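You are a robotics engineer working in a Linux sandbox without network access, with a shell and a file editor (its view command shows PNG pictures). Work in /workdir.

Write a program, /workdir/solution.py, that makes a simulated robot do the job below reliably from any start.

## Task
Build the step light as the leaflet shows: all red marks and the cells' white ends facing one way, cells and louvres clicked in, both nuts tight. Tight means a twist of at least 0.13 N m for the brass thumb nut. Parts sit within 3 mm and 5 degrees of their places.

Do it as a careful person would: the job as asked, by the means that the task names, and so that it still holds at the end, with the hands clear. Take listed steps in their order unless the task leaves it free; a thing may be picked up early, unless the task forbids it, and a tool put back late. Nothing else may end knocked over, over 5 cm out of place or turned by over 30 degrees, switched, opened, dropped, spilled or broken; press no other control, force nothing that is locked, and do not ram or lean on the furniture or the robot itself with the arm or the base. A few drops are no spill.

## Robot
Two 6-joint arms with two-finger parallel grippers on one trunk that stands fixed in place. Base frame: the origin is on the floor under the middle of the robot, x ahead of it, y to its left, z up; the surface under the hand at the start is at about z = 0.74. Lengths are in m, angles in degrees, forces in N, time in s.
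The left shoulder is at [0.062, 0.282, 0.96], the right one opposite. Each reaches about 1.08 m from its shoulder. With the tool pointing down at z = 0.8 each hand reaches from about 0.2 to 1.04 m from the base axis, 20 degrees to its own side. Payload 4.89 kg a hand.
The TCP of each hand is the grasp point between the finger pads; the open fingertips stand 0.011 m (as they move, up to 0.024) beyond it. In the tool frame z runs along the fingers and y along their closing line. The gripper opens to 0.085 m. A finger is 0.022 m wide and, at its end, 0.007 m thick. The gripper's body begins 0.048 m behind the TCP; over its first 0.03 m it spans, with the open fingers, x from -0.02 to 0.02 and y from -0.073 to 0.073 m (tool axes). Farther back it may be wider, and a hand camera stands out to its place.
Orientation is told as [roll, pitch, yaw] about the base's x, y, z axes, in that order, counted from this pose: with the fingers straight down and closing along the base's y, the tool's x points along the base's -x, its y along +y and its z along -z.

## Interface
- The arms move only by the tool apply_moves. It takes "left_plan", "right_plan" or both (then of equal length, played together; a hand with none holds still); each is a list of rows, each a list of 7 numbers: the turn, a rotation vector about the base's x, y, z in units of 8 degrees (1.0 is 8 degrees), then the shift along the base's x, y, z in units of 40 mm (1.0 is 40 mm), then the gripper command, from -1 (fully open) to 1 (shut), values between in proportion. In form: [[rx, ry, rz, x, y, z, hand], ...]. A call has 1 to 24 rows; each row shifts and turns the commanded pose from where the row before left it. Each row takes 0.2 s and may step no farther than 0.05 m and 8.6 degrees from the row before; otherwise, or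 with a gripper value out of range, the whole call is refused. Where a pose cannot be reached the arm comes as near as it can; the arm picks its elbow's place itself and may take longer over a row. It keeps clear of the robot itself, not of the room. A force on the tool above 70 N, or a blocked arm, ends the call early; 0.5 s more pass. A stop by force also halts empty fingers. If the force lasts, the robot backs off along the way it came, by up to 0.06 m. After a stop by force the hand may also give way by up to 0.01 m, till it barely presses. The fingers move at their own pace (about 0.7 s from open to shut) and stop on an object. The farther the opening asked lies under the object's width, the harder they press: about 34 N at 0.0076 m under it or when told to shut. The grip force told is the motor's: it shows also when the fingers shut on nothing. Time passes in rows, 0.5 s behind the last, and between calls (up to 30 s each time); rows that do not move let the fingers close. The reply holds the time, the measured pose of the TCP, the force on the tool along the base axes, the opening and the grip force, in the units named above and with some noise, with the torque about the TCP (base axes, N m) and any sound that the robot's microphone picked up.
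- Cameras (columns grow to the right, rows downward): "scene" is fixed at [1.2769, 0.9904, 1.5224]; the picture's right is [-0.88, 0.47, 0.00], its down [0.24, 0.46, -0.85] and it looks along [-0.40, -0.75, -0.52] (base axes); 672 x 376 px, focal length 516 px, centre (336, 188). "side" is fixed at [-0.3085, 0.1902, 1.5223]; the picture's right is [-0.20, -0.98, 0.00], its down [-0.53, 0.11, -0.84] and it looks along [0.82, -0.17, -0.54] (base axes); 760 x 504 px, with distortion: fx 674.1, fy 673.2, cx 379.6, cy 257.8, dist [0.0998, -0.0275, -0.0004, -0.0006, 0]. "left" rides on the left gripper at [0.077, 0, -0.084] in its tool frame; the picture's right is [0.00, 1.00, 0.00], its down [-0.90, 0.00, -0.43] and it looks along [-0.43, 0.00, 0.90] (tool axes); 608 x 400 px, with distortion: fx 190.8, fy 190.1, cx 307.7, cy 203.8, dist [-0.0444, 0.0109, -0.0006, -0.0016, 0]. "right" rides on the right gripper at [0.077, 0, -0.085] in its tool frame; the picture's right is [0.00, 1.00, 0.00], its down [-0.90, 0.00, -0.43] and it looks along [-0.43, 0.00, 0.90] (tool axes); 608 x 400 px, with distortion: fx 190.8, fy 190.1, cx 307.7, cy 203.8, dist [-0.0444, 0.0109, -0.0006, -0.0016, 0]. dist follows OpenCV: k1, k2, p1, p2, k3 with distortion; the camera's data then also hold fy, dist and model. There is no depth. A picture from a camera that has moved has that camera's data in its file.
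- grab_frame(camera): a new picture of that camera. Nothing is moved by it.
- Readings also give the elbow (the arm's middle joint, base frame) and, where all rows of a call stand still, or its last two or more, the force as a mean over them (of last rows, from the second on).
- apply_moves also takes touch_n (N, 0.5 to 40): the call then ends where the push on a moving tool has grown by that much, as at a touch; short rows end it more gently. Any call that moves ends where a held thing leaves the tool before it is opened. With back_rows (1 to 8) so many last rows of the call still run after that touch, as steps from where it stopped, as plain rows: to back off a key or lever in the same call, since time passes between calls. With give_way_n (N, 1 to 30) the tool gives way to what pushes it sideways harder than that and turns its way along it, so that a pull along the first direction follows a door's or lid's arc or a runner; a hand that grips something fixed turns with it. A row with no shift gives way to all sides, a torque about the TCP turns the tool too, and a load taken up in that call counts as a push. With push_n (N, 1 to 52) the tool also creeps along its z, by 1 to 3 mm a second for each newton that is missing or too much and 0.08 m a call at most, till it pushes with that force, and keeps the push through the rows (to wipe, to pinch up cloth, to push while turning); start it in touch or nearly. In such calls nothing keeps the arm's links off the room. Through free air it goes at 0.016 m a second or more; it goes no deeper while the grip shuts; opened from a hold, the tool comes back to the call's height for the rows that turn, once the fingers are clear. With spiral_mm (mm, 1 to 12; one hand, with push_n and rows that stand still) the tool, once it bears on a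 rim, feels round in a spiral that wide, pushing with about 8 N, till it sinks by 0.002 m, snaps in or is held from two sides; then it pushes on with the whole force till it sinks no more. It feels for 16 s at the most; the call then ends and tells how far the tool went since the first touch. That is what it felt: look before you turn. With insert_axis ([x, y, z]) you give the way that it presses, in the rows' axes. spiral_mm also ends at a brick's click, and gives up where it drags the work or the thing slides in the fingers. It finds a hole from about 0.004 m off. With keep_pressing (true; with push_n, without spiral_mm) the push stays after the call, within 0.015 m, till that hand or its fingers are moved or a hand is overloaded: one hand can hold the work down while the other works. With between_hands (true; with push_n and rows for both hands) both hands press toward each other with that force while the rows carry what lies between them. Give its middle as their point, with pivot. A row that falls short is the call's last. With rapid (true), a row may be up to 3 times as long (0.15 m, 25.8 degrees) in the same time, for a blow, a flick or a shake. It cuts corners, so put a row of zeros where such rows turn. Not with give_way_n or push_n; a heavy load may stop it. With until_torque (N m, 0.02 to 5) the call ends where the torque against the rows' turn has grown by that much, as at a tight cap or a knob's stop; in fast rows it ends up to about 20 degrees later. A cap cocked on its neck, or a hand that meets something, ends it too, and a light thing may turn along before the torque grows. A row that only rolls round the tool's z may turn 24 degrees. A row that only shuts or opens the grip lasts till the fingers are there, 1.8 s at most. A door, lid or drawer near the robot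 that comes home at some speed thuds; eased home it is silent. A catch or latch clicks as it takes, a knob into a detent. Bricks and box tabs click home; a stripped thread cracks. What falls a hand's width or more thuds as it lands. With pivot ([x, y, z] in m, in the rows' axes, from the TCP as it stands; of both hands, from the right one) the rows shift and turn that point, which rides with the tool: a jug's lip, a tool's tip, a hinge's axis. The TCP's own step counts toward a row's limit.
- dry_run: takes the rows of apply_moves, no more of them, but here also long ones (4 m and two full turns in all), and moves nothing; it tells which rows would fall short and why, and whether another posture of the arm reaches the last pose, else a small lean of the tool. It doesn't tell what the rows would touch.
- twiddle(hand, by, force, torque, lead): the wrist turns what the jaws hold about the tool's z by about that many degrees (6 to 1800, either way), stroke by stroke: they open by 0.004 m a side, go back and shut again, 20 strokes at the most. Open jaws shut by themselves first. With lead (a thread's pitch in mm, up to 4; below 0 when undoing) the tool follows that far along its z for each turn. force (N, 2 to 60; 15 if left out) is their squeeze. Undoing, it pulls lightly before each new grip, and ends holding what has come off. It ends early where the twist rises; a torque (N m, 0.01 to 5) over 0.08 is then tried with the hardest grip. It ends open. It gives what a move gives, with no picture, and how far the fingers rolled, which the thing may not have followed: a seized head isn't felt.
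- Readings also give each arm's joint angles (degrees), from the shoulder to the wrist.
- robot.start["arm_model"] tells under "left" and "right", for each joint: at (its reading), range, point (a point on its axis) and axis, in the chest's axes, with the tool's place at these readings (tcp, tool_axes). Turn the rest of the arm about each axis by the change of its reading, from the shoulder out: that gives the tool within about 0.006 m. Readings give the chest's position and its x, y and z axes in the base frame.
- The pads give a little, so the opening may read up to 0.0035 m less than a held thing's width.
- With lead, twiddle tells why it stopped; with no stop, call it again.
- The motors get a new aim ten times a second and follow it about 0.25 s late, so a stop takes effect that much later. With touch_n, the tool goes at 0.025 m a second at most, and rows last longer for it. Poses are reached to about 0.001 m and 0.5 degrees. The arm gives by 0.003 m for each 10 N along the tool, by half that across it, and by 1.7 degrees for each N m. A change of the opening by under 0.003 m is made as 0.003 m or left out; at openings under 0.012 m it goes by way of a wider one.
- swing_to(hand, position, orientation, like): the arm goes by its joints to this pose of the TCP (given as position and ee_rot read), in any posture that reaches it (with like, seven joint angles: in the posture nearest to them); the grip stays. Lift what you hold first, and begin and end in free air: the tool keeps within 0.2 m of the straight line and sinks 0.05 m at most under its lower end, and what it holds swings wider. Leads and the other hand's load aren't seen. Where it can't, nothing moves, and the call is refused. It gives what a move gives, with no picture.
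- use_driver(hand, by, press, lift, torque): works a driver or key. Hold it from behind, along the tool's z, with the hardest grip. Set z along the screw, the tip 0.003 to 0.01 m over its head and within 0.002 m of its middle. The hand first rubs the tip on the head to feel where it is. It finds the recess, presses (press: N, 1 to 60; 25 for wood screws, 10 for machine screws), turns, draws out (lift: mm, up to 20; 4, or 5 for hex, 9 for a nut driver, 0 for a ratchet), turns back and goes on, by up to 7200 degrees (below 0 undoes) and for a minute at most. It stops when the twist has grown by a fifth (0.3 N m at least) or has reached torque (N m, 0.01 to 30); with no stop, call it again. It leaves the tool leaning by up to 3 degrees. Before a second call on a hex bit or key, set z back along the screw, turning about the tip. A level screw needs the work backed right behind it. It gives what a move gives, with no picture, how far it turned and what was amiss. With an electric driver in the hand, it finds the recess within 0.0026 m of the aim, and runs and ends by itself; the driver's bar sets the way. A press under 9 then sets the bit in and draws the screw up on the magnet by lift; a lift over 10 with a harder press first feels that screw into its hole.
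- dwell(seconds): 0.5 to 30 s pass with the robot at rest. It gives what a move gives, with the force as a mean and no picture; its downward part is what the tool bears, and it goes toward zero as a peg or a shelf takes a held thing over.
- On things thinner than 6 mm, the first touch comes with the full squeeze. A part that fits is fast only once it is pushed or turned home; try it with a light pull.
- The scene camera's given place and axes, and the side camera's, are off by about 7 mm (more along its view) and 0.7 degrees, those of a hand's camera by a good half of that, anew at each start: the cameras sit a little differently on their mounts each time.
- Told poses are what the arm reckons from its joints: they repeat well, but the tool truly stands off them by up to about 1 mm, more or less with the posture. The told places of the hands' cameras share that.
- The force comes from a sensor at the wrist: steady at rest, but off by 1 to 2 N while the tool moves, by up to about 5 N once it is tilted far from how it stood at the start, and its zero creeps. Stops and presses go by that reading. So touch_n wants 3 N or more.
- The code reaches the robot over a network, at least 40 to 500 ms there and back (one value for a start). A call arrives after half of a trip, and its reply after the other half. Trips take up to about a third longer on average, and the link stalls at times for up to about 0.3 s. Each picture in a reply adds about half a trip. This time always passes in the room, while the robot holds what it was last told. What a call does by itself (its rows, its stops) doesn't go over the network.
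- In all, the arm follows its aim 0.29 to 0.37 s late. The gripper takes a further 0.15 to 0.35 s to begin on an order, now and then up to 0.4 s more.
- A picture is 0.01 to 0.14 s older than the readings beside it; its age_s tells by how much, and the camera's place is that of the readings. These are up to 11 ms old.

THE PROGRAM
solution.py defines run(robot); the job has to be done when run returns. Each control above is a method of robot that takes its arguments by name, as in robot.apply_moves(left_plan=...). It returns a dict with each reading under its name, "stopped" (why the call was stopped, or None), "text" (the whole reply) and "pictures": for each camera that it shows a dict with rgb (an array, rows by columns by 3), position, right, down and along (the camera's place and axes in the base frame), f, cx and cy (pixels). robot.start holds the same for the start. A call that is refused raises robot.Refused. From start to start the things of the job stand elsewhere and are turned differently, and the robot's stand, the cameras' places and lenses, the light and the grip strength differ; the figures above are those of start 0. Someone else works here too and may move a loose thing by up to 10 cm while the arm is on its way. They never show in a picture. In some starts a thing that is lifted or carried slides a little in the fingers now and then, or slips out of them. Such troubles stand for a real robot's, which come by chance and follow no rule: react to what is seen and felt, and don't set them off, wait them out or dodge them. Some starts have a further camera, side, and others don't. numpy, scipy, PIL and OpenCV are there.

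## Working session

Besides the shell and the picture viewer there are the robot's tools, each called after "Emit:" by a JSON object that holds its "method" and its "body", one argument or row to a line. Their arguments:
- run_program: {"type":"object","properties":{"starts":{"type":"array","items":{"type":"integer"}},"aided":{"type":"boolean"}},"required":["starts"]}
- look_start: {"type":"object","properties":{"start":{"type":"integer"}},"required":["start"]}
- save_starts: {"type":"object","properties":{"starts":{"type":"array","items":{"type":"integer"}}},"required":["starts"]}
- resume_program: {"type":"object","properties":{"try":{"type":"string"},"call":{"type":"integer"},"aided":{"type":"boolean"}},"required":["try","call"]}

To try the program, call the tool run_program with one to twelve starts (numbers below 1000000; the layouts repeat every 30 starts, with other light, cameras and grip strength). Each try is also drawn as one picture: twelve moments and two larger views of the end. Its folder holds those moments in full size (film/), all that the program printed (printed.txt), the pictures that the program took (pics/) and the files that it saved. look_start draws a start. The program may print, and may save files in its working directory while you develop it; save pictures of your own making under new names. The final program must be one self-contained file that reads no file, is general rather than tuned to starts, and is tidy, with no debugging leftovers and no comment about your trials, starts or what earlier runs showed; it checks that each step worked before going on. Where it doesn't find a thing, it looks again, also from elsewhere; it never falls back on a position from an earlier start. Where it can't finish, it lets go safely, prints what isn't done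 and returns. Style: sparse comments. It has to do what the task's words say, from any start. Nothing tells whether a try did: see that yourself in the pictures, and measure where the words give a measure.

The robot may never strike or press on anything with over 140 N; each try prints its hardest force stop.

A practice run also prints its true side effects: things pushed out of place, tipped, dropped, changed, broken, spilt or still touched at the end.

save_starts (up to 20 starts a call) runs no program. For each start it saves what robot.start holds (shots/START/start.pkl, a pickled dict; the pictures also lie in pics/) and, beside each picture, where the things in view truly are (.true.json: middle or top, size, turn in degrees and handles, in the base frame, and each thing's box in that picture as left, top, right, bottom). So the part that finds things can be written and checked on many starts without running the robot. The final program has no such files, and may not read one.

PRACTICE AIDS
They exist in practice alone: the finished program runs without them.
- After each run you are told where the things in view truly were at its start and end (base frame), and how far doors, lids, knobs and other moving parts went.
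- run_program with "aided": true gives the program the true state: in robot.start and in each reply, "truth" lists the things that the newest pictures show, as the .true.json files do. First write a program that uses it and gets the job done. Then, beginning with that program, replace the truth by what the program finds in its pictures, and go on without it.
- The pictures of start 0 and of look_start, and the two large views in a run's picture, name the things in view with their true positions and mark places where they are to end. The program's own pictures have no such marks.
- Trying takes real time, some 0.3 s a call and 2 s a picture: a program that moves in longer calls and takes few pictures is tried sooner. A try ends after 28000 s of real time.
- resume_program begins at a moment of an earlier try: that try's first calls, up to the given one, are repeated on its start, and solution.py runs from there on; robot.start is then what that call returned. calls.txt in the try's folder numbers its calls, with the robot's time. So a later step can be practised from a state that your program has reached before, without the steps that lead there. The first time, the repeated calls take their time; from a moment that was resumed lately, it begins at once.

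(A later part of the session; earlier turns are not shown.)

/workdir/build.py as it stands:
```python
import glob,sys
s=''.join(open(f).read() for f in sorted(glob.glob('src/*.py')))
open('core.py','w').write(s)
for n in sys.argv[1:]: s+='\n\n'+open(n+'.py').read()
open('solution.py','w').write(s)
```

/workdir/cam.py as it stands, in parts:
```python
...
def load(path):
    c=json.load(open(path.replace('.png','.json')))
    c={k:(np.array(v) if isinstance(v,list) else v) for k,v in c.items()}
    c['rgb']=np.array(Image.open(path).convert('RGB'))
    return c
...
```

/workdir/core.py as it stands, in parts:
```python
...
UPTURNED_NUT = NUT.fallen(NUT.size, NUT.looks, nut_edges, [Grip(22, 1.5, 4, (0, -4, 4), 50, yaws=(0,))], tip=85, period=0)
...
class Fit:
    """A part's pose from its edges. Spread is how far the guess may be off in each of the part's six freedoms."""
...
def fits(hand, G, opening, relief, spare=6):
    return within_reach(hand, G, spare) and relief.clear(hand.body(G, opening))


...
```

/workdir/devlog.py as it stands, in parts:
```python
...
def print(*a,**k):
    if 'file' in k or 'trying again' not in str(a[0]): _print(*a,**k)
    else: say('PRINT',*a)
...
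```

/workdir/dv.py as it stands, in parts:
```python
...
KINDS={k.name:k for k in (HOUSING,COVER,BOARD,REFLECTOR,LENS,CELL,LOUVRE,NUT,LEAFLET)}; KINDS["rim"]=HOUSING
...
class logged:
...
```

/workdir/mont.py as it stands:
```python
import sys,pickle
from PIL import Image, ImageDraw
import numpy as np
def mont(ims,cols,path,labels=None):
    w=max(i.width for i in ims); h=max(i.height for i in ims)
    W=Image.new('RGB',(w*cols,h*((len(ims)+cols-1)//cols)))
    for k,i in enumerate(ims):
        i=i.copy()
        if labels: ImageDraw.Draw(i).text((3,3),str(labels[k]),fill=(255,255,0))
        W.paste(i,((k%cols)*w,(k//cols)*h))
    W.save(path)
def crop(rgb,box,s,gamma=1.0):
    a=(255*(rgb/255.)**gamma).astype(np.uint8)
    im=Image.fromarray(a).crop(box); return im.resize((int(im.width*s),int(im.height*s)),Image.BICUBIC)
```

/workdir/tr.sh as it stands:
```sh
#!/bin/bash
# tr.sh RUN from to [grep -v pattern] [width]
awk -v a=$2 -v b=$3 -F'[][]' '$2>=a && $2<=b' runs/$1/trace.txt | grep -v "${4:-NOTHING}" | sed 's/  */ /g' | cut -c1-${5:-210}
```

```bash
cd /workdir && ./tr.sh 034_start24 41 62 'apply\|frame\|discover\|DISCOVER' 200; grep -c leant runs/034_start24/trace.txt; python3 build.py devlog xf; cp -r src tmp/src_035
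```

```text
[41] tuned True [ 4.2 1.29 -4.59 0.04 -0.16 0. ] housing[533.65 121.22 740. 38.64 0. -0. ] cover[ 829.95 0.28 740. -143.86 0. 0. ]
[41] FILL cover@0 
[41] PICK cover[ 828.44 -0.41 740. -143.76 0. 0. ] right cost 4.1 hold [ 0. 0. 33.32 0. 0. 0. ] 
[43] fit 12 cover [18] [ 828.76 -1.65 740. -144.04 0. -0. ] d [ 0.8 -0.29 0. 0. 0. 0.09] sup 0.90 n 223 err [0.07 0.04 0.04]
[46] fit 13 cover [19] [ 828.93 -1.21 740. -144.02 0. -0. ] d [-0.4 -0.25 0. -0. 0. 0.02] sup 0.85 n 158 err [0.05 0.04 0.04]
[46] fit 14 cover [18, 19] [ 828.89 -1.37 740. -144. 0. -0. ] d [ 0.13 0.11 0. -0. 0. 0.02] sup 0.87 n 381 err [0.05 0.03 0.03]
[53] fit 15 cover [20] [583.11 55.7 812.04 38.82 0.01 -0.01] d [ 0.02 0.24 0.23 -0.1 -0.08 0.02] sup 0.79 n 117 err [0.08 0.1 0.05]
[53] fit 16 cover [21] [481.56 185.18 812.72 38.77 -0.08 -0.11] d [-0.03 0.16 0.22 -0.01 -0.18 0.02] sup 0.45 n 117 err [0.1 0.14 0.07]
[53] fit 17 housing [20, 21] [533.45 121.18 740. 38.66 0. -0. ] d [-0.18 0.09 -0. 0. -0. 0.02] sup 0.99 n 141 err [0.07 0.06 0.06]
[53] doubt 0.14
[53] LOWER right [534.05 121.28 791.26 38.64 -0.1 0.28] cover@0 {'searching': False}
[55] trimmed [ 0.12 -0.06 -54.04 0.3 0.28 0.24]
[58] lower -> True [-0.05 0.33 0.14 -0.2 -0.28 -0.24]
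[62] fit 18 cover [22] [533.35 121.72 758.83 38.35 0.01 -0.01] d [ 0.27 0.49 0.83 0. -0.01 -0.31] sup 0.90 n 174 err [0.06 0.04 0.03]
[62] seated True
[62] fit 19 cover [22] [533.29 121.64 758. 38.35 0. -0. ] d [ 0.17 0.47 0. 0. -0. -0.31] sup 0.87 n 176 err [0.06 0.04 0.03]
[62] doubt 0.09
[62] play [ 0.17 0.47 -0.31]
[62] RELAY nut*9[876.83 -98.89 740. 0. 0. 0. ] 
[62] PICK nut*9[876.83 -98.89 740. 0. 0. 0. ] right cost 0.1 hold [ 0. 0. 25.45 0. 0. 0. ] 
0
```

```bash
cd /workdir && cat > tmp/ends3.py <<'E'
import sys; sys.path.insert(0,'.')
import dv,pickle
from core import *
dv.KINDS['nut*9']=UPTURNED_NUT
for run,ids in (('033_start24',(12,13,15,16,18,19,51,54)),('034_start24',(13,15,16,18))):
    S=dv.logged(run); F=pickle.load(open(f'runs/{run}/fits.pkl','rb'))
    for i in ids:
        f=F[i]; sh=[S[j] for j in f['shots']]
        print(run,i,f['kind'],f['shots'],'was %.2f now %.2f'%(f['support'],Fit(dv.KINDS[f['kind']],f['guess'],sh,f['spread'],f['solids'],f['sweep']).support))
E
python3 tmp/ends3.py
```

```text
033_start24 12 cover [18] was 0.88 now 0.84
033_start24 13 cover [19] was 0.70 now 0.00
033_start24 15 cover [20] was 0.51 now 0.04
033_start24 16 cover [21] was 0.29 now 0.00
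033_start24 18 cover [22] was 0.68 now 0.23
033_start24 19 cover [22] was 0.67 now 0.22
033_start24 51 cover [39, 40] was 0.73 now 0.28
033_start24 54 cover [41, 42] was 0.72 now 0.27
034_start24 13 cover [19] was 0.85 now 0.83
034_start24 15 cover [20] was 0.79 now 0.79
034_start24 16 cover [21] was 0.45 now 0.46
034_start24 18 cover [22] was 0.90 now 0.87
```

Emit:
{"method": "run_program", "body": {
  "starts": [156,157,158,159,160,161,162,163,164,165]
}}

```text
start 156: the program ran to its end; ended at 1162 s after 417 calls; force stops 0; side effects: none; picture: runs/035_start156/film.png
truly, at the start (base frame, m): step light housing middle [0.855, 0.009, 0.769], turned -23.0 degrees; green lamp board middle [0.904, 0.324, 0.751], turned -166.0 degrees; white reflector middle [0.921, 0.255, 0.755], turned -166.0 degrees; blue lens middle [0.939, 0.185, 0.753], turned -166.0 degrees; step light cover middle [0.611, 0.056, 0.757], turned -133.0 degrees; green cell middle [0.686, -0.132, 0.753], turned -159.0 degrees; green cell middle [0.702, -0.171, 0.753], turned -159.0 degrees; green cell middle [0.717, -0.21, 0.753], turned -159.0 degrees; brass thumb nut middle [0.58, -0.076, 0.746], turned -67.0 degrees; brass thumb nut middle [0.64, -0.041, 0.746], turned -24.0 degrees; black louvre middle [0.81, -0.097, 0.745], turned -134.0 degrees; black louvre middle [0.562, -0.265, 0.745], turned 49.0 degrees; black louvre middle [0.446, -0.084, 0.745], turned -37.0 degrees; black louvre middle [0.647, -0.252, 0.745], turned -138.0 degrees; cell rest middle [0.701, -0.17, 0.746], turned -159.0 degrees
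truly, at the end (base frame, m): step light housing middle [0.75, 0.178, 0.769], turned -53.0 degrees; green lamp board middle [0.75, 0.178, 0.765], turned 127.0 degrees; white reflector middle [0.75, 0.178, 0.772], turned 127.0 degrees; blue lens middle [0.75, 0.177, 0.78], turned 127.0 degrees; step light cover middle [0.751, 0.178, 0.775], turned -54.0 degrees; green cell middle [0.716, 0.223, 0.755], turned -53.0 degrees; green cell middle [0.75, 0.178, 0.755], turned -53.0 degrees; green cell middle [0.784, 0.132, 0.755], turned -53.0 degrees; brass thumb nut middle [0.811, 0.097, 0.794], turned -103.0 degrees; brass thumb nut middle [0.69, 0.259, 0.794], turned -60.0 degrees; black louvre middle [0.783, 0.134, 0.793], turned -53.0 degrees; black louvre middle [0.74, 0.192, 0.793], turned -54.0 degrees; black louvre middle [0.719, 0.221, 0.793], turned -54.0 degrees; black louvre middle [0.761, 0.163, 0.793], turned -53.0 degrees
The step light is built.

start 157: the program ran to its end; ended at 1767 s after 596 calls; force stops 0; side effects: none; picture: runs/035_start157/film.png
truly, at the start (base frame, m): step light housing middle [0.733, 0.181, 0.769], turned -133.0 degrees; green lamp board middle [0.919, 0.239, 0.751], turned -133.0 degrees; white reflector middle [0.971, 0.19, 0.755], turned -133.0 degrees; blue lens middle [1.023, 0.141, 0.753], turned -133.0 degrees; step light cover middle [0.89, -0.088, 0.757], turned -141.0 degrees; green cell middle [0.601, -0.061, 0.753], turned -120.0 degrees; green cell middle [0.638, -0.082, 0.753], turned -120.0 degrees; green cell middle [0.674, -0.103, 0.753], turned -120.0 degrees; brass thumb nut middle [0.771, -0.032, 0.746], turned 52.0 degrees; brass thumb nut middle [0.768, -0.222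, 0.746], turned -47.0 degrees; black louvre middle [0.586, -0.228, 0.745], turned -136.0 degrees; black louvre middle [0.515, -0.108, 0.745], turned 6.0 degrees; black louvre middle [0.714, -0.269, 0.745], turned 117.0 degrees; black louvre middle [0.56, 0.017, 0.745], turned -103.0 degrees; cell rest middle [0.637, -0.082, 0.746], turned -120.0 degrees
truly, at the end (base frame, m): step light housing middle [0.735, 0.181, 0.769], turned -134.0 degrees; green lamp board middle [0.735, 0.181, 0.765], turned -134.0 degrees; white reflector middle [0.735, 0.181, 0.772], turned -134.0 degrees; blue lens middle [0.735, 0.181, 0.78], turned -134.0 degrees; step light cover middle [0.735, 0.18, 0.775], turned -134.0 degrees; green cell middle [0.696, 0.14, 0.755], turned -134.0 degrees; green cell middle [0.774, 0.222, 0.755], turned -134.0 degrees; green cell middle [0.735, 0.181, 0.755], turned -134.0 degrees; brass thumb nut middle [0.665, 0.108, 0.794], turned -38.0 degrees; brass thumb nut middle [0.805, 0.254, 0.794], turned -164.0 degrees; black louvre middle [0.748, 0.193, 0.793], turned -134.0 degrees; black louvre middle [0.773, 0.219, 0.793], turned -134.0 degrees; black louvre middle [0.698, 0.141, 0.793], turned -134.0 degrees; black louvre middle [0.723, 0.167, 0.793], turned -134.0 degrees
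The step light is built.

start 158: the program ran to its end; ended at 964 s after 388 calls; force stops 0; side effects: none; picture: runs/035_start158/film.png
truly, at the start (base frame, m): step light housing middle [0.67, 0.101, 0.769], turned -175.0 degrees; green lamp board middle [0.863, 0.358, 0.751], turned -136.0 degrees; white reflector middle [0.913, 0.306, 0.755], turned -136.0 degrees; blue lens middle [0.963, 0.254, 0.753], turned -136.0 degrees; step light cover middle [0.863, -0.029, 0.757], turned -157.0 degrees; green cell middle [0.627, -0.072, 0.753], turned -139.0 degrees; green cell middle [0.655, -0.104, 0.753], turned -139.0 degrees; green cell middle [0.682, -0.135, 0.753], turned -139.0 degrees; brass thumb nut middle [0.624, -0.355, 0.746], turned -32.0 degrees; brass thumb nut middle [0.526, -0.223, 0.746], turned -49.0 degrees; black louvre middle [0.5, 0.072, 0.745], turned -138.0 degrees; black louvre middle [0.654, -0.233, 0.745], turned -97.0 degrees; black louvre middle [0.79, -0.191, 0.745], turned -131.0 degrees; black louvre middle [0.421, -0.074, 0.745], turned -59.0 degrees; cell rest middle [0.654, -0.103, 0.746], turned -139.0 degrees
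truly, at the end (base frame, m): step light housing middle [0.67, 0.101, 0.769], turned -176.0 degrees; green lamp board middle [0.671, 0.101, 0.765], turned -176.0 degrees; white reflector middle [0.671, 0.101, 0.772], turned -176.0 degrees; blue lens middle [0.671, 0.101, 0.78], turned -176.0 degrees; step light cover middle [0.669, 0.102, 0.775], turned -175.0 degrees; green cell middle [0.727, 0.105, 0.755], turned -176.0 degrees; green cell middle [0.67, 0.101, 0.755], turned -176.0 degrees; green cell middle [0.613, 0.097, 0.755], turned -176.0 degrees; brass thumb nut middle [0.771, 0.109, 0.794], turned 141.0 degrees; brass thumb nut middle [0.569, 0.093, 0.794], turned 100.0 degrees; black louvre middle [0.723, 0.106, 0.793], turned -176.0 degrees; black louvre middle [0.652, 0.1, 0.793], turned -176.0 degrees; black louvre middle [0.687, 0.103, 0.793], turned -175.0 degrees; black louvre middle [0.616, 0.097, 0.793], turned -175.0 degrees
The step light is built.

start 159: the program ran to its end; ended at 672 s after 381 calls; force stops 0; side effects: none; picture: runs/035_start159/film.png
truly, at the start (base frame, m): step light housing middle [0.693, 0.179, 0.769], turned -61.0 degrees; green lamp board middle [0.888, 0.379, 0.751], turned -110.0 degrees; white reflector middle [0.955, 0.354, 0.755], turned -110.0 degrees; blue lens middle [1.023, 0.33, 0.753], turned -110.0 degrees; step light cover middle [0.797, -0.007, 0.757], turned -137.0 degrees; green cell middle [0.58, -0.012, 0.753], turned -137.0 degrees; green cell middle [0.609, -0.043, 0.753], turned -137.0 degrees; green cell middle [0.638, -0.073, 0.753], turned -137.0 degrees; brass thumb nut middle [0.593, 0.136, 0.746], turned -129.0 degrees; brass thumb nut middle [0.607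, -0.273, 0.746], turned -21.0 degrees; black louvre middle [0.574, -0.204, 0.745], turned -155.0 degrees; black louvre middle [0.708, -0.17, 0.745], turned -82.0 degrees; black louvre middle [0.416, 0.11, 0.745], turned 5.0 degrees; black louvre middle [0.443, -0.036, 0.745], turned 138.0 degrees; cell rest middle [0.608, -0.042, 0.746], turned -137.0 degrees
truly, at the end (base frame, m): step light housing middle [0.693, 0.18, 0.769], turned -61.0 degrees; green lamp board middle [0.694, 0.18, 0.765], turned 119.0 degrees; white reflector middle [0.693, 0.18, 0.772], turned 119.0 degrees; blue lens middle [0.652, 0.155, 0.743], turned 119.0 degrees; step light cover middle [0.797, -0.007, 0.757], turned -137.0 degrees; green cell middle [0.666, 0.23, 0.755], turned -61.0 degrees; green cell middle [0.721, 0.13, 0.755], turned -61.0 degrees; green cell middle [0.693, 0.18, 0.756], turned -61.0 degrees; brass thumb nut middle [0.593, 0.136, 0.746], turned -129.0 degrees; brass thumb nut middle [0.607, -0.273, 0.746], turned -21.0 degrees; black louvre middle [0.574, -0.204, 0.745], turned -155.0 degrees; black louvre middle [0.708, -0.17, 0.745], turned -82.0 degrees; black louvre middle [0.416, 0.11, 0.745], turned 5.0 degrees; black louvre middle [0.443, -0.036, 0.745], turned 138.0 degrees
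the lens lies otherwise than expected
Stopped: giving up
Not done: lens, cover, louvre, louvre, louvre, louvre, nut, nut

start 160: the program ran to its end; ended at 1324 s after 435 calls; force stops 0; side effects: none; picture: runs/035_start160/film.png
truly, at the start (base frame, m): step light housing middle [0.761, 0.251, 0.769], turned -147.0 degrees; green lamp board middle [0.916, 0.109, 0.751], turned -101.0 degrees; white reflector middle [0.986, 0.095, 0.755], turned -101.0 degrees; blue lens middle [1.057, 0.081, 0.753], turned -101.0 degrees; step light cover middle [0.709, 0.051, 0.757], turned 139.0 degrees; green cell middle [0.66, -0.035, 0.753], turned -159.0 degrees; green cell middle [0.675, -0.074, 0.753], turned -159.0 degrees; green cell middle [0.69, -0.114, 0.753], turned -159.0 degrees; brass thumb nut middle [0.435, -0.159, 0.746], turned 164.0 degrees; brass thumb nut middle [0.839, -0.147, 0.746], turned -166.0 degrees; black louvre middle [0.834, -0.064, 0.745], turned 44.0 degrees; black louvre middle [0.575, -0.274, 0.745], turned 64.0 degrees; black louvre middle [0.639, -0.235, 0.745], turned 144.0 degrees; black louvre middle [0.463, 0.052, 0.745], turned -2.0 degrees; step light leaflet middle [0.934, -0.279, 0.873], turned -135.0 degrees; cell rest middle [0.675, -0.073, 0.746], turned -159.0 degrees
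truly, at the end (base frame, m): step light housing middle [0.76, 0.25, 0.769], turned -148.0 degrees; green lamp board middle [0.761, 0.25, 0.765], turned -148.0 degrees; white reflector middle [0.761, 0.25, 0.772], turned -148.0 degrees; blue lens middle [0.761, 0.25, 0.78], turned -148.0 degrees; step light cover middle [0.76, 0.25, 0.775], turned -148.0 degrees; green cell middle [0.808, 0.281, 0.755], turned -148.0 degrees; green cell middle [0.712, 0.22, 0.755], turned -148.0 degrees; green cell middle [0.76, 0.25, 0.755], turned -148.0 degrees; brass thumb nut middle [0.846, 0.304, 0.794], turned 44.0 degrees; brass thumb nut middle [0.675, 0.197, 0.794], turned 32.0 degrees; black louvre middle [0.714, 0.221, 0.793], turned -149.0 degrees; black louvre middle [0.744, 0.24, 0.793], turned -148.0 degrees; black louvre middle [0.805, 0.278, 0.793], turned -148.0 degrees; black louvre middle [0.775, 0.259, 0.793], turned -148.0 degrees
The step light is built.

start 161: the program ran to its end; ended at 910 s after 348 calls; force stops 0; side effects: none; picture: runs/035_start161/film.png
truly, at the start (base frame, m): step light housing middle [0.635, 0.204, 0.769], turned -77.0 degrees; green lamp board middle [0.965, 0.375, 0.751], turned -173.0 degrees; white reflector middle [0.974, 0.303, 0.755], turned -173.0 degrees; blue lens middle [0.983, 0.232, 0.753], turned -173.0 degrees; step light cover middle [0.836, 0.045, 0.757], turned 54.0 degrees; green cell middle [0.623, -0.019, 0.753], turned -125.0 degrees; green cell middle [0.658, -0.044, 0.753], turned -125.0 degrees; green cell middle [0.692, -0.068, 0.753], turned -125.0 degrees; brass thumb nut middle [0.552, -0.072, 0.746], turned 27.0 degrees; brass thumb nut middle [0.483, 0.143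, 0.746], turned -49.0 degrees; black louvre middle [0.591, -0.201, 0.745], turned 18.0 degrees; black louvre middle [0.7, -0.317, 0.745], turned -76.0 degrees; black louvre middle [0.723, -0.21, 0.745], turned 68.0 degrees; black louvre middle [0.764, -0.108, 0.745], turned 11.0 degrees; cell rest middle [0.657, -0.043, 0.746], turned -125.0 degrees
truly, at the end (base frame, m): step light housing middle [0.635, 0.205, 0.769], turned -77.0 degrees; green lamp board middle [0.636, 0.205, 0.765], turned 103.0 degrees; white reflector middle [0.636, 0.205, 0.772], turned 103.0 degrees; blue lens middle [0.636, 0.206, 0.78], turned 103.0 degrees; step light cover middle [0.636, 0.206, 0.775], turned -77.0 degrees; green cell middle [0.622, 0.261, 0.755], turned -77.0 degrees; green cell middle [0.635, 0.205, 0.756], turned -76.0 degrees; green cell middle [0.649, 0.15, 0.755], turned -77.0 degrees; brass thumb nut middle [0.659, 0.107, 0.794], turned -41.0 degrees; brass thumb nut middle [0.612, 0.304, 0.794], turned -131.0 degrees; black louvre middle [0.632, 0.223, 0.793], turned -76.0 degrees; black louvre middle [0.648, 0.153, 0.793], turned -77.0 degrees; black louvre middle [0.64, 0.188, 0.793], turned -77.0 degrees; black louvre middle [0.624, 0.258, 0.793], turned -76.0 degrees
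The step light is built.

start 162: the program ran to its end; ended at 1234 s after 497 calls; force stops 0; side effects: none; picture: runs/035_start162/film.png
truly, at the start (base frame, m): step light housing middle [0.684, -0.07, 0.769], turned 133.0 degrees; green lamp board middle [0.911, -0.265, 0.751], turned -160.0 degrees; white reflector middle [0.936, -0.332, 0.755], turned -160.0 degrees; blue lens middle [0.961, -0.4, 0.753], turned -160.0 degrees; step light cover middle [0.68, -0.295, 0.757], turned -180.0 degrees; green cell middle [0.481, -0.251, 0.753], turned 179.0 degrees; green cell middle [0.48, -0.293, 0.753], turned 179.0 degrees; green cell middle [0.479, -0.335, 0.753], turned 179.0 degrees; brass thumb nut middle [0.744, -0.204, 0.746], turned 169.0 degrees; brass thumb nut middle [0.642, -0.384, 0.746], turned 118.0 degrees; black louvre middle [0.404, -0.036, 0.745], turned 114.0 degrees; black louvre middle [0.367, -0.396, 0.745], turned 48.0 degrees; black louvre middle [0.388, -0.19, 0.745], turned 10.0 degrees; black louvre middle [0.518, -0.016, 0.745], turned -161.0 degrees; step light leaflet middle [0.604, -0.563, 0.873], turned 174.0 degrees; cell rest middle [0.48, -0.292, 0.746], turned 179.0 degrees
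truly, at the end (base frame, m): step light housing middle [0.685, -0.068, 0.769], turned 134.0 degrees; green lamp board middle [0.685, -0.067, 0.765], turned 134.0 degrees; white reflector middle [0.685, -0.068, 0.772], turned 134.0 degrees; blue lens middle [0.685, -0.067, 0.78], turned 134.0 degrees; step light cover middle [0.685, -0.068, 0.775], turned 134.0 degrees; green cell middle [0.685, -0.068, 0.755], turned 133.0 degrees; green cell middle [0.725, -0.109, 0.755], turned 134.0 degrees; green cell middle [0.646, -0.026, 0.755], turned 134.0 degrees; brass thumb nut middle [0.616, 0.005, 0.794], turned -118.0 degrees; brass thumb nut middle [0.755, -0.141, 0.794], turned -110.0 degrees; black louvre middle [0.673, -0.055, 0.793], turned 134.0 degrees; black louvre middle [0.648, -0.029, 0.793], turned 134.0 degrees; black louvre middle [0.722, -0.107, 0.793], turned 134.0 degrees; black louvre middle [0.697, -0.081, 0.793], turned 133.0 degrees; step light leaflet middle [0.604, -0.563, 0.873], turned 174.0 degrees; cell rest middle [0.48, -0.294, 0.746], turned 179.0 degrees
The step light is built.

start 163: the program ran to its end; ended at 1090 s after 426 calls; force stops 0; side effects: none; picture: runs/035_start163/film.png
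truly, at the start (base frame, m): step light housing middle [0.734, 0.251, 0.769], turned 4.0 degrees; green lamp board middle [0.952, 0.37, 0.751], turned -128.0 degrees; white reflector middle [1.009, 0.326, 0.755], turned -128.0 degrees; blue lens middle [1.066, 0.282, 0.753], turned -128.0 degrees; step light cover middle [0.824, 0.131, 0.757], turned -132.0 degrees; green cell middle [0.618, 0.09, 0.753], turned -140.0 degrees; green cell middle [0.645, 0.058, 0.753], turned -140.0 degrees; green cell middle [0.672, 0.025, 0.753], turned -140.0 degrees; brass thumb nut middle [0.632, -0.041, 0.746], turned -126.0 degrees; brass thumb nut middle [0.577, 0.142, 0.746], turned -30.0 degrees; black louvre middle [0.927, 0.112, 0.745], turned -27.0 degrees; black louvre middle [0.934, 0.025, 0.745], turned -59.0 degrees; black louvre middle [0.558, -0.112, 0.745], turned -85.0 degrees; black louvre middle [0.807, -0.195, 0.745], turned -39.0 degrees; cell rest middle [0.645, 0.058, 0.746], turned -140.0 degrees
truly, at the end (base frame, m): step light housing middle [0.733, 0.25, 0.769], turned 4.0 degrees; green lamp board middle [0.733, 0.25, 0.765], turned -176.0 degrees; white reflector middle [0.733, 0.25, 0.772], turned -176.0 degrees; blue lens middle [0.733, 0.249, 0.78], turned -176.0 degrees; step light cover middle [0.733, 0.25, 0.775], turned 4.0 degrees; green cell middle [0.79, 0.253, 0.755], turned 4.0 degrees; green cell middle [0.733, 0.25, 0.755], turned 4.0 degrees; green cell middle [0.676, 0.246, 0.755], turned 4.0 degrees; brass thumb nut middle [0.834, 0.256, 0.794], turned -111.0 degrees; brass thumb nut middle [0.632, 0.243, 0.794], turned -29.0 degrees; black louvre middle [0.715, 0.248, 0.793], turned 4.0 degrees; black louvre middle [0.787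, 0.253, 0.793], turned 4.0 degrees; black louvre middle [0.679, 0.246, 0.793], turned 4.0 degrees; black louvre middle [0.751, 0.251, 0.793], turned 4.0 degrees
The step light is built.

start 164: the program ran to its end; ended at 1080 s after 408 calls; force stops 0; side effects: none; picture: runs/035_start164/film.png
truly, at the start (base frame, m): step light housing middle [0.761, 0.191, 0.769], turned -37.0 degrees; green lamp board middle [0.948, 0.3, 0.751], turned -120.0 degrees; white reflector middle [1.01, 0.263, 0.755], turned -120.0 degrees; blue lens middle [1.072, 0.227, 0.753], turned -120.0 degrees; step light cover middle [0.873, 0.042, 0.757], turned -128.0 degrees; green cell middle [0.645, 0.012, 0.753], turned -129.0 degrees; green cell middle [0.678, -0.015, 0.753], turned -129.0 degrees; green cell middle [0.711, -0.041, 0.753], turned -129.0 degrees; brass thumb nut middle [0.524, -0.107, 0.746], turned -120.0 degrees; brass thumb nut middle [0.706, -0.11, 0.746], turned 69.0 degrees; black louvre middle [0.766, -0.141, 0.745], turned 97.0 degrees; black louvre middle [0.668, 0.129, 0.745], turned 121.0 degrees; black louvre middle [0.713, -0.224, 0.745], turned 24.0 degrees; black louvre middle [0.59, -0.058, 0.745], turned 137.0 degrees; cell rest middle [0.677, -0.014, 0.746], turned -129.0 degrees
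truly, at the end (base frame, m): step light housing middle [0.759, 0.192, 0.769], turned -37.0 degrees; green lamp board middle [0.759, 0.192, 0.765], turned 143.0 degrees; white reflector middle [0.759, 0.192, 0.772], turned 143.0 degrees; blue lens middle [0.759, 0.192, 0.78], turned 143.0 degrees; step light cover middle [0.758, 0.193, 0.775], turned -37.0 degrees; green cell middle [0.713, 0.226, 0.755], turned -37.0 degrees; green cell middle [0.805, 0.158, 0.755], turned -37.0 degrees; green cell middle [0.759, 0.192, 0.755], turned -37.0 degrees; brass thumb nut middle [0.84, 0.132, 0.794], turned -129.0 degrees; brass thumb nut middle [0.678, 0.253, 0.794], turned 48.0 degrees; black louvre middle [0.773, 0.182, 0.793], turned -37.0 degrees; black louvre middle [0.744, 0.204, 0.793], turned -37.0 degrees; black louvre middle [0.802, 0.161, 0.793], turned -37.0 degrees; black louvre middle [0.715, 0.225, 0.793], turned -37.0 degrees
The step light is built.

start 165: the program ran to its end; ended at 1106 s after 385 calls; force stops 0; side effects: none; picture: runs/035_start165/film.png
truly, at the start (base frame, m): step light housing middle [0.7, 0.116, 0.769], turned 61.0 degrees; green lamp board middle [0.926, 0.149, 0.751], turned -121.0 degrees; white reflector middle [0.988, 0.111, 0.755], turned -121.0 degrees; blue lens middle [1.049, 0.074, 0.753], turned -121.0 degrees; step light cover middle [0.845, -0.051, 0.757], turned -37.0 degrees; green cell middle [0.683, -0.142, 0.753], turned -134.0 degrees; green cell middle [0.713, -0.171, 0.753], turned -134.0 degrees; green cell middle [0.743, -0.201, 0.753], turned -134.0 degrees; brass thumb nut middle [0.635, -0.119, 0.746], turned -64.0 degrees; brass thumb nut middle [0.665, -0.249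, 0.746], turned 45.0 degrees; black louvre middle [0.704, -0.306, 0.745], turned -118.0 degrees; black louvre middle [0.626, -0.214, 0.745], turned 133.0 degrees; black louvre middle [0.835, -0.159, 0.745], turned 57.0 degrees; black louvre middle [0.563, -0.018, 0.745], turned 19.0 degrees; cell rest middle [0.712, -0.171, 0.746], turned -134.0 degrees
truly, at the end (base frame, m): step light housing middle [0.7, 0.113, 0.769], turned 60.0 degrees; green lamp board middle [0.7, 0.114, 0.765], turned -120.0 degrees; white reflector middle [0.7, 0.114, 0.772], turned -120.0 degrees; blue lens middle [0.7, 0.114, 0.78], turned -120.0 degrees; step light cover middle [0.701, 0.113, 0.775], turned 60.0 degrees; green cell middle [0.728, 0.163, 0.755], turned 60.0 degrees; green cell middle [0.7, 0.113, 0.755], turned 60.0 degrees; green cell middle [0.672, 0.064, 0.755], turned 60.0 degrees; brass thumb nut middle [0.65, 0.026, 0.794], turned -33.0 degrees; brass thumb nut middle [0.75, 0.201, 0.794], turned 134.0 degrees; black louvre middle [0.71, 0.129, 0.793], turned 60.0 degrees; black louvre middle [0.727, 0.16, 0.793], turned 60.0 degrees; black louvre middle [0.692, 0.098, 0.793], turned 60.0 degrees; black louvre middle [0.674, 0.066, 0.793], turned 60.0 degrees
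The step light is built.
```

```bash
cd /workdir; python3 stats.py 035 420; grep -c "leant\|heard: pop" runs/035*/trace.txt | tr '\n' ' '; n=$(grep -n "FILL lens" runs/035_start159/trace.txt | head -1 | cut -d: -f1); tail -n +$n runs/035_start159/trace.txt | grep -v "apply\|frame\|  fit \|trimmed\|shows\|doubt\|TROUBLE in fill\|PRINT\|FILL\|CHECK_N" | sed 's/  */ /g' | cut -c1-170 | head -100
```

```text
035_start156 t=1162.2 The step light is built. | relay celx2 relay cel boa ref len cov loux2 lou!4 lou relay lou!5 lou nutx2
035_start157 t=1766.8 The step light is built. | celx3 boa ref slide len cov!3 cov loux4 <330:nut has slipped out of fingers> nut <389:nut does not tighten and may be upside down> relayx2 nut relay <549:nut has slid in fingers> nut!10 nut
035_start158 t=964.1 The step light is built. | celx2 <109:cell did not click in> cel boa ref len cov lou lou!4 loux3 nutx2
035_start159 t=671.9 Not done: lens, cover, louvre, louvre, louvre, lou | celx3 boa ref slide len <182:lens is not seen in its place> <200:fingers did not get lens> <215:fingers did not get lens> <230:fingers did not get lens> <245:fingers did not get lens> <260:fingers did not get lens> len <288:lens is not seen in its place> len <318:lens is not seen in its place> <341:lens has slipped out of fingers> relay slide <359:lens lies otherwise than expected> relay slide <361:lens lies otherwis
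035_start160 t=1323.7 The step light is built. | celx3 boa slide ref slide len cov lou!3 lou lou!3 loux2 relay lou!3 lou nut relay nut!10 nut
035_start161 t=910.2 The step light is built. | celx3 boa ref len cov loux3 lou!4 lou nutx2
035_start162 t=1234.3 The step light is built. | celx3 boa ref len <170:lens is not seen in its place> len <199:lens is not seen in its place> <217:fingers did not get lens> <232:fingers did not get lens> <247:fingers did not get lens> <262:fingers did not get lens> <277:fingers did not get lens> len cov loux2 lou!3 lou <409:louvre is no longer under hand> lou nutx2
035_start163 t=1090.0 The step light is built. | cel <80:cell has slid in fingers> celx2 boa ref slide len cov lou relay <259:louvre is no longer under hand> lou relay lou relay lou nut!10 nutx2
035_start164 t=1079.9 The step light is built. | celx3 boa slide ref slide len cov lou!4 loux3 relay lou nut!9 nutx2
035_start165 t=1106.3 The step light is built. | celx3 boa slide ref slide len cov lou!4 loux4 nutx2
runs/035_start156/trace.txt:0 runs/035_start157/trace.txt:0 runs/035_start158/trace.txt:0 runs/035_start159/trace.txt:0 runs/035_start160/trace.txt:0 runs/035_start161/trace.txt:0 runs/035_start162/trace.txt:0 runs/035_start163/trace.txt:0 runs/035_start164/trace.txt:0 runs/035_start165/trace.txt:0 [152] SLIDE lens[1022.91 330.13 750. 70.23 0. 0. ] 
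[161] slide -> True
[161] PICK lens[967.35 349.73 750. 70.23 0. 0. ] left cost 8.4 hold [-0.95 0. 21.2 0. 0. -5. ] 
[173] LOWER left [691.8 181.15 800.57 -60.88 -4.4 -2.43] lens@0 {'searching': False}
[178] lower -> True [ 0.12 -0.02 0.92 -0.18 -0.17 0.07]
[182] seated False
[182] FIND_AGAIN housing[692.71 180.09 740.01 -60.76 -0. -0. ] 
[186] found housing[694.07 177.65 740. -60.47 0. 0. ]
[186] FIND_AGAIN lens[692.68 179.95 778.24 -60.7 -0.24 0.08] 
[190] askew [51, 52] 0.94 [692.18 176.9 778.2 120.4 0.88 0.24]
[190] found lens[692.59 179.62 778.52 -60.59 -1.79 3.37]
[190] PICK lens[692.59 179.62 778.52 -60.59 -1.79 3.37] left cost 8.7 hold [ 0. 0. 24.02 0. 0. 0. ] 
[200] TROUBLE in pick the fingers did not get the lens
[201] FIND_AGAIN lens[692.51 179.99 779.97 -60.74 1.25 -1.71] 
[205] askew [56, 57] 0.94 [693.28 175.95 779.74 120.3 1.63 1.07]
[205] found lens[692.99 179.56 778.27 -60.66 -4.13 7.49]
[205] PICK lens[692.99 179.56 778.27 -60.66 -4.13 7.49] left cost 12.1 hold [ 0. 0. 25.72 0. 0. 0. ] 
[215] TROUBLE in pick the fingers did not get the lens
[216] FIND_AGAIN lens[693.03 180.04 779.48 -60.73 0. 0. ] 
[220] askew [61, 62] 0.94 [693.21 176.91 778.95 119.8 0.97 1.09]
[220] found lens[693.19 180.03 778.32 -60.67 -4.08 7.28]
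[220] PICK lens[693.19 180.03 778.32 -60.67 -4.08 7.28] left cost 11.9 hold [ 0. 0. 25.6 0. 0. 0. ] 
[230] TROUBLE in pick the fingers did not get the lens
[231] FIND_AGAIN lens[693.21 179.96 779.91 -60.72 -0.81 2.08] 
[235] askew [66, 67] 0.94 [691.9 176.08 780.07 120.49 1.39 0.39]
[235] found lens[692.47 179.47 778.84 -60.65 -1.45 2.97]
[235] PICK lens[692.47 179.47 778.84 -60.65 -1.45 2.97] left cost 14.3 hold [-20. 0. 23.49 0. 0. 0. ] 
[245] TROUBLE in pick the fingers did not get the lens
[246] FIND_AGAIN lens[692.59 179.87 779.94 -60.8 1.19 -1.41] 
[250] askew [71, 72] 0.94 [692.69 176.66 780.56 120.45 1.85 0.53]
[250] found lens[693.4 179.84 778.39 -60.65 -2.1 3.56]
[250] PICK lens[693.4 179.84 778.39 -60.65 -2.1 3.56] left cost 15.7 hold [20. 0. 24.22 0. 0. 0. ] 
[260] TROUBLE in pick the fingers did not get the lens
[261] FIND_AGAIN lens[693.38 180.1 779.32 -60.65 0. 0. ] 
[265] askew [76, 77] 0.94 [692.39 175.75 779.46 120.83 1.71 0.12]
[265] found lens[692.69 179.21 778.48 -60.78 -0. -0. ]
[265] PICK lens[692.69 179.21 778.48 -60.78 -0. -0. ] left cost 18.3 hold [36. 0. 22.85 0. 0. 0. ] 
[278] LOWER left [710.43 148.44 801.93 -61.15 -0.08 -0.04] lens@0 {'searching': False}
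[284] lower -> True [-0.04 0.45 1.17 -0.3 0.1 -0.05]
[288] seated False
[288] FIND_AGAIN housing[692.86 180.05 740. -60.82 -0. 0. ] 
[292] found housing[694.78 177.6 740. -61.22 0. 0. ]
[292] FIND_AGAIN lens[693.13 180.29 778.53 -60.87 -0.06 0.31] 
[296] askew [86, 87] 0.92 [692.82 176.41 778.35 120.28 1.63 -0.24]
[296] found lens[693.45 179.89 778.41 -60.73 -1.15 2.31]
[296] PICK lens[693.45 179.89 778.41 -60.73 -1.15 2.31] left cost 20.0 hold [-36. 0. 23.67 0. 0. 0. ] 
[309] LOWER left [674.77 210.7 802.28 -60.88 0.36 0.2 ] lens@0 {'searching': False}
[314] lower -> True [ 0.87 0.35 0.73 0.09 -0.31 -0.02]
[318] seated False
[318] FIND_AGAIN housing[692.82 179.99 740. -60.98 -0. -0. ] 
[322] found housing[693.59 177.54 740. -60.2 0. 0. ]
[322] FIND_AGAIN lens[693.06 178.89 778.22 -61. -0.23 -0.23] 
[326] askew [96, 97] 0.93 [692.33 176.22 778.49 119.99 1.28 0.66]
[326] found lens[692.71 179.63 778.9 -60.77 -0.99 2.39]
[326] PICK lens[692.71 179.63 778.9 -60.77 -0.99 2.39] left cost 18.9 hold [-36. 0. 23.1 0. 0. 0. ] 
[339] LOWER left [675.94 211.46 802.68 -60.77 0.25 0.15] lens@0 {'searching': False}
[341] TROUBLE in lower the lens has slipped out of the fingers
[342] FIND_AGAIN lens[693.74 179.92 740. -60.82 0. 0. ] 
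[346] askew [103, 104] 1.00 [656.09 157.95 749.96 120.04 -0.78 -0.53]
[346] found lens[656.09 156.03 749.26 -60.74 15.06 -27.9 ]
[346] RELAY lens[656.09 156.03 749.26 -60.74 15.06 -27.9 ] 
[346] relay -> False
[346] SLIDE lens[656.09 156.03 749.26 -60.74 15.06 -27.9 ] 
[359] TROUBLE in slide the lens lies otherwise than expected
[359] RELAY lens[655.87 156.17 750.8 -60.81 16.74 -29.77] 
[359] relay -> False
[359] SLIDE lens[655.87 156.17 750.8 -60.81 16.74 -29.77] 
[361] TROUBLE in slide the lens lies otherwise than expected
[361] SLIDE lens[655.38 154.75 750.8 -60.87 0. 0. ] 
[361] slide -> False
[361] RELAY lens[655.38 154.75 750.8 -60.87 0. 0. ] 
[361] relay -> False
[361] SLIDE lens[655.38 154.75 750.8 -60.87 0. 0. ] 
[361] slide -> False
[361] FIND_AGAIN lens[655.38 154.75 750.8 -60.87 0. 0. ] 
[365] askew [110, 111] 1.00 [656.56 156.05 751.57 119.55 -0. -0. ]
[365] found lens[656.19 156.06 749.84 -60.8 15.54 -28.65]
[365] RELAY lens[656.19 156.06 749.84 -60.8 15.54 -28.65] 
[365] relay -> False
[365] SLIDE lens[656.19 156.06 749.84 -60.8 15.54 -28.65] 
[378] TROUBLE in slide the lens lies otherwise than expected
[378] RELAY lens[652.11 155.13 742.45 -60.82 -2.12 3.56] 
[378] relay -> False
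[378] SLIDE lens[652.11 155.13 742.45 -60.82 -2.12 3.56] 
[380] TROUBLE in slide the lens lies otherwise than expected
[380] TROUBLE in build giving up
[380] FINISH 
[381] MAXRSS 274 cpu 46
```

```bash
cd /workdir && ./tr.sh 035_start159 173 200 'zzz' 220 | grep -v "fit.*lens\*"; ./tr.sh 035_start162 166 170 'apply' 200;  ./tr.sh 035_start162 195 199 'apply' 200; grep -h -B1 "seated" runs/035*/trace.txt | grep "fit.* lens" | sed 's/  */ /g' | cut -c1-150
```

```text
[173] frame left # 47
[173] fit 51 lens [46] [764.83 218.42 815.01 -60.8 -0.09 0.05] d [-0.14 0.27 0.1 -0.01 0.15 0.04] sup 1.00 n 84 err [0.06 0.06 0.05]
[173] fit 52 lens [47] [621.83 138.34 814.03 -60.65 -0.02 -0.03] d [-0.11 0.29 -1.66 0.02 -0.17 0.11] sup 1.00 n 86 err [0.07 0.06 0.05]
[173] fit 53 reflector [46, 47] [692.99 180.01 767.31 -60.73 -0. -0. ] d [-0.45 0.41 0.01 -0. 0. -0.02] sup 1.00 n 190 err [0.08 0.05 0.05]
[173] doubt 0.13
[173] LOWER left [691.8 181.15 800.57 -60.88 -4.4 -2.43] lens@0 {'searching': False}
[174] apply l 6 t=338.1 [691.6 181.3 835.9] [0.3, -5.2, -60.8] F [0.05, -0.16, -0.36] M [0.06, -0.03, -0.02] w 36.0 29.1 
[175] apply l 7 t=340.3 [691.8 181.3 836.1] [-0.2, -5.3, -60.8] F [0.25, 0.14, -0.09] M [-0.03, 0.05, 0.0] w 36.0 28.1 
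[175] trimmed [ 0.12 -0.07 -0.21 0.18 0.27 -0.07]
[176] apply l 7 {'touch_n': 8} t=342.4 [691.3 181.2 810.3] [-0.2, -5.3, -60.8] F [0.1, 0.1, 0.0] M [-0.02, 0.03, -0.03] w 36.0 28.6 
[177] apply l 9 {'touch_n': 8} t=345.0 [691.8 181.1 801.5] [-0.2, -5.2, -60.8] F [0.5, -0.4, 1.2] M [0.12, 0.11, -0.05] w 36.0 28.7 stopped in row 9 (left hand): 
[178] apply l 2 t=346.2 [691.8 181.1 801.5] [-0.2, -5.2, -60.8] F [0.48, -0.19, 0.66] M [0.09, 0.11, -0.04] w 36.0 28.7 
[178] lower -> True [ 0.12 -0.02 0.92 -0.18 -0.17 0.07]
[179] apply l 2 t=347.6 [691.7 181.1 801.5] [-0.2, -5.2, -60.8] F [0.41, -0.21, 0.38] M [0.04, 0.1, -0.03] w 46.0 0.1 
[180] apply l 5 t=349.4 [691.7 180.9 834.3] [-0.2, -5.2, -60.8] F [-0.08, -0.14, -0.3] M [0.03, -0.02, -0.03] w 46.0 0.2 
[181] apply l 3 t=350.7 [693.1 180.1 833.5] [-0.2, 0.0, -60.8] F [0.34, 0.03, -0.24] M [0.01, 0.09, -0.03] w 46.0 0.1 
[182] frame left # 48
[182] fit 54 lens [48] [692.88 179.78 780.91 -60.76 -0.4 -0.23] d [ 0.35 -0.01 3.6 0. -0.46 0.01] sup 0.96 n 126 err [0.1 0.05 0.05]
[182] seated False
[182] TROUBLE in fill the lens is not seen in its place
[182] PRINT the lens is not seen in its place; trying again
[182] FIND_AGAIN housing[692.71 180.09 740.01 -60.76 -0. -0. ] 
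[183] apply l 10 t=353.8 [713. 120.8 909.4] [0.1, -0.1, -9.2] F [0.2, 0.01, -0.09] M [-0.03, 0.04, -0.04] w 84.8 0.1 
[184] frame left # 49
[185] apply l 7 t=356.1 [731.7 229.4 909.8] [0.1, -0.1, -9.2] F [0.08, -0.21, -0.22] M [0.07, 0.01, -0.03] w 84.8 0.1 
[186] frame left # 50
[186] CHECK_NEIGHBOURS housing[694.07 177.65 740. -60.47 0. 0. ] 
[186] found housing[694.07 177.65 740. -60.47 0. 0. ]
[186] FILL lens@0 
[186] FIND_AGAIN lens[692.68 179.95 778.24 -60.7 -0.24 0.08] 
[187] apply l 7 t=358.7 [713.3 121.2 910.1] [-0.1, 0.1, -9.6] F [0.18, 0.02, 0.12] M [-0.08, 0.06, -0.03] w 84.8 0.0 
[188] frame left # 51
[189] apply l 7 t=361.1 [731.1 229.8 910.3] [-0.2, 0.1, -9.2] F [0.32, -0.01, -0.33] M [0.04, 0.01, 0.0] w 84.8 0.0 
[190] frame left # 52
[190] askew [51, 52] 0.94 [692.18 176.9 778.2 120.4 0.88 0.24]
[190] CHECK_NEIGHBOURS lens[692.59 179.62 778.52 -60.59 -1.79 3.37] 
[190] found lens[692.59 179.62 778.52 -60.59 -1.79 3.37]
[190] PICK lens[692.59 179.62 778.52 -60.59 -1.79 3.37] left cost 8.7 hold [ 0. 0. 24.02 0. 0. 0. ] 
[191] apply l 10 t=365.2 [657.7 159.4 866.3] [0.1, 0.2, -60.4] F [0.57, 0.14, 0.08] M [-0.04, 0.1, -0.02] w 52.0 0.0 
[192] frame left # 53
[193] apply l 6 t=367.4 [727.3 199.4 866.6] [0.0, -0.2, -60.9] F [0.15, -0.36, -0.13] M [0.09, -0.01, -0.02] w 52.0 0.0 
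[194] frame left # 54
[194] fit 72 lens [53, 54] [692.47 180.07 779.96 -60.75 1.25 -1.71] d [-3.1 1.18 2.28 2.09 0.24 -0.5 ] sup 0.97 n 251 err [0.09 0.05 0.04]
[194] fit 73 lens [53, 54] [692.47 180.07 750. -60.75 0. 0. ] d [ 0. 0. 0. 0. 0. -0.] sup 0.00 n 0 err [3. 3. 4.]
[194] fit 74 lens [53, 54] [692.45 180.06 779.96 -60.75 0.96 -1.17] d [-0.46 0.01 1.43 5.31 0.17 -0.15] sup 0.97 n 251 err [0.09 0.05 0.04]
[194] fit 75 lens [53, 54] [692.45 180.06 750. -60.75 0. 0. ] d [-0. 0. 0. 0. 0. 0.] sup 0.00 n 0 err [3. 3. 4.]
[194] fit 76 lens [53, 54] [692.4 180.08 779.96 -60.75 0. 0. ] d [-0.03 -0.04 0. 0. 0. 0. ] sup 0.97 n 251 err [0.08 0.04 0.04]
[195] apply l 5 t=369.6 [690.8 179.1 833.6] [2.0, 0.3, -60.4] F [0.3, -0.17, 0.16] M [0.01, 0.1, -0.04] w 52.0 0.1 
[196] apply l 4 {'touch_n': 6} t=371.2 [691.1 179.2 820.9] [2.0, 0.3, -60.9] F [0.3, -0.1, 0.4] M [0.01, 0.06, -0.04] w 52.0 0.1 
[197] frame left # 55
[197] fit 77 lens [55] [692.6 179.85 779.96 -60.73 1.25 -1.71] d [ 0.26 0.01 -0. 0. -0. 0.02] sup 0.99 n 118 err [0.09 0.05 0.05]
[197] fit 78 lens [53, 54, 55] [692.51 179.99 779.97 -60.74 1.25 -1.71] d [-0.17 -0.01 0. 0. 0. -0.02] sup 0.97 n 369 err [0.06 0.03 0.03]
[198] apply l 7 {'touch_n': 6} t=373.7 [692.2 179.7 803.8] [2.0, 0.3, -60.9] F [0.1, -0.1, 0.1] M [0.0, 0.02, -0.01] w 52.0 0.1 
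[199] apply l 2 t=375.4 [690.6 178.7 805.9] [2.1, -0.1, -60.9] F [-3.44, -1.59, 3.51] M [-0.01, 0.15, -0.04] w 28.5 4.4 
[200] apply l 2 t=378.6 [688.9 177.5 806. ] [2.2, -0.1, -60.9] F [0.35, -0.05, -0.19] M [-0.04, 0.08, -0.02] w 52.5 0.1 
[200] TROUBLE in pick the fingers did not get the lens
[200] TROUBLE in fill the fingers did not get the lens
[200] PRINT the fingers did not get the lens; trying again
[166] lower -> True [-0.32 -0.55 1.53 0.09 0.14 -0.03]
[170] frame right # 47
[170] fit 53 lens [47] [682.83 -69.37 779.46 133.38 -0.46 -0.43] d [0.19 0.36 2.16 0. 0.63 0.03] sup 1.00 n 128 err [0.1 0.06 0.05]
[170] seated False
[170] TROUBLE in fill the lens is not seen in its place
[170] PRINT the lens is not seen in its place; trying again
[170] FIND_AGAIN housing[683.22 -69.26 740. 133.35 0. 0. ] 
[195] lower -> True [ 0.5 0.33 1.43 -0.04 0.08 -0.03]
[199] frame right # 57
[199] fit 80 lens [57] [683.61 -69.13 779.73 133.38 -0.35 -0.33] d [-0.08 -0.36 2.43 0. 0.48 -0.09] sup 1.00 n 128 err [0.1 0.06 0.05]
[199] seated False
[199] TROUBLE in fill the lens is not seen in its place
[199] PRINT the lens is not seen in its place; trying again
[199] FIND_AGAIN housing[683.29 -69.32 740. 133.46 0. 0. ] 
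[207] fit 59 lens [51] [751.43 175.49 778.53 -52.68 0.3 0.23] d [-0. 0.21 1.22 -0. 0.39 0.16] sup 0.97 n 148 err [0.09 0.04 0.04]
[185] fit 55 lens [49] [ 733.64 180.36 778.43 -133.56 -0.62 0.59] d [ 0.14 0.05 1.13 -0. -0.86 -0.02] sup 0.99 n 144 err [0.08 0.04 0.04]
[200] fit 59 lens [51] [ 671.42 101.37 778.38 -175.25 0.02 -0.23] d [-0.48 -0.05 1.09 0. 0.23 -0.03] sup 1.00 n 134 err [0.1 0.05 0.04]
[182] fit 54 lens [48] [692.88 179.78 780.91 -60.76 -0.4 -0.23] d [ 0.35 -0.01 3.6 0. -0.46 0.01] sup 0.96 n 126 err [0.1 0.05 0.05]
[288] fit 201 lens [83] [693.63 179.93 780.84 -60.78 -0.52 -0.29] d [ 0.48 0.62 3.54 0. -0.6 0.04] sup 0.99 n 126 err [0.11 0.05 0.05]
[318] fit 232 lens [93] [692.78 179.61 780.87 -60.96 -0.69 -0.38] d [ 0.31 -0.22 3.57 0. -0.79 0.02] sup 0.95 n 126 err [0.1 0.05 0.05]
[187] fit 57 lens [51] [ 762.03 250.53 778.17 -147.82 -0.19 0.3 ] d [-0.44 0.22 0.87 -0. -0.35 -0.01] sup 1.00 n 148 err [0.09 0.04 0.04]
[170] fit 53 lens [47] [636.29 205.02 777.04 -76.4 -0.1 -0.02] d [-0.16 0.46 -0.26 0. -0.1 -0.03] sup 1.00 n 140 err [0.1 0.04 0.04]
[170] fit 53 lens [47] [682.83 -69.37 779.46 133.38 -0.46 -0.43] d [0.19 0.36 2.16 0. 0.63 0.03] sup 1.00 n 128 err [0.1 0.06 0.05]
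[199] fit 80 lens [57] [683.61 -69.13 779.73 133.38 -0.35 -0.33] d [-0.08 -0.36 2.43 0. 0.48 -0.09] sup 1.00 n 128 err [0.1 0.06 0.05]
[306] fit 217 lens [92] [686.36 -66.24 779.59 133.89 -0.24 -0.23] d [-0.1 -1.39 2.28 0. 0.33 -0.04] sup 1.00 n 128 err [0.1 0.05 0.05]
[206] fit 60 lens [53] [733.15 250.35 777.28 4.01 -0. 0.01] d [-0. -0.33 -0.01 0. 0.01 0.02] sup 1.00 n 144 err [0.09 0.04 0.04]
[194] fit 57 lens [51] [760.65 190.97 777.69 -36.9 0.12 0.16] d [-0.19 0.09 0.39 0. 0.19 -0.31] sup 1.00 n 144 err [0.09 0.04 0.04]
[193] fit 57 lens [51] [699.89 114.1 777.32 60.82 -0.27 0.15] d [0.06 0.05 0.03 0. 0.31 0.05] sup 1.00 n 144 err [0.09 0.04 0.04]
```

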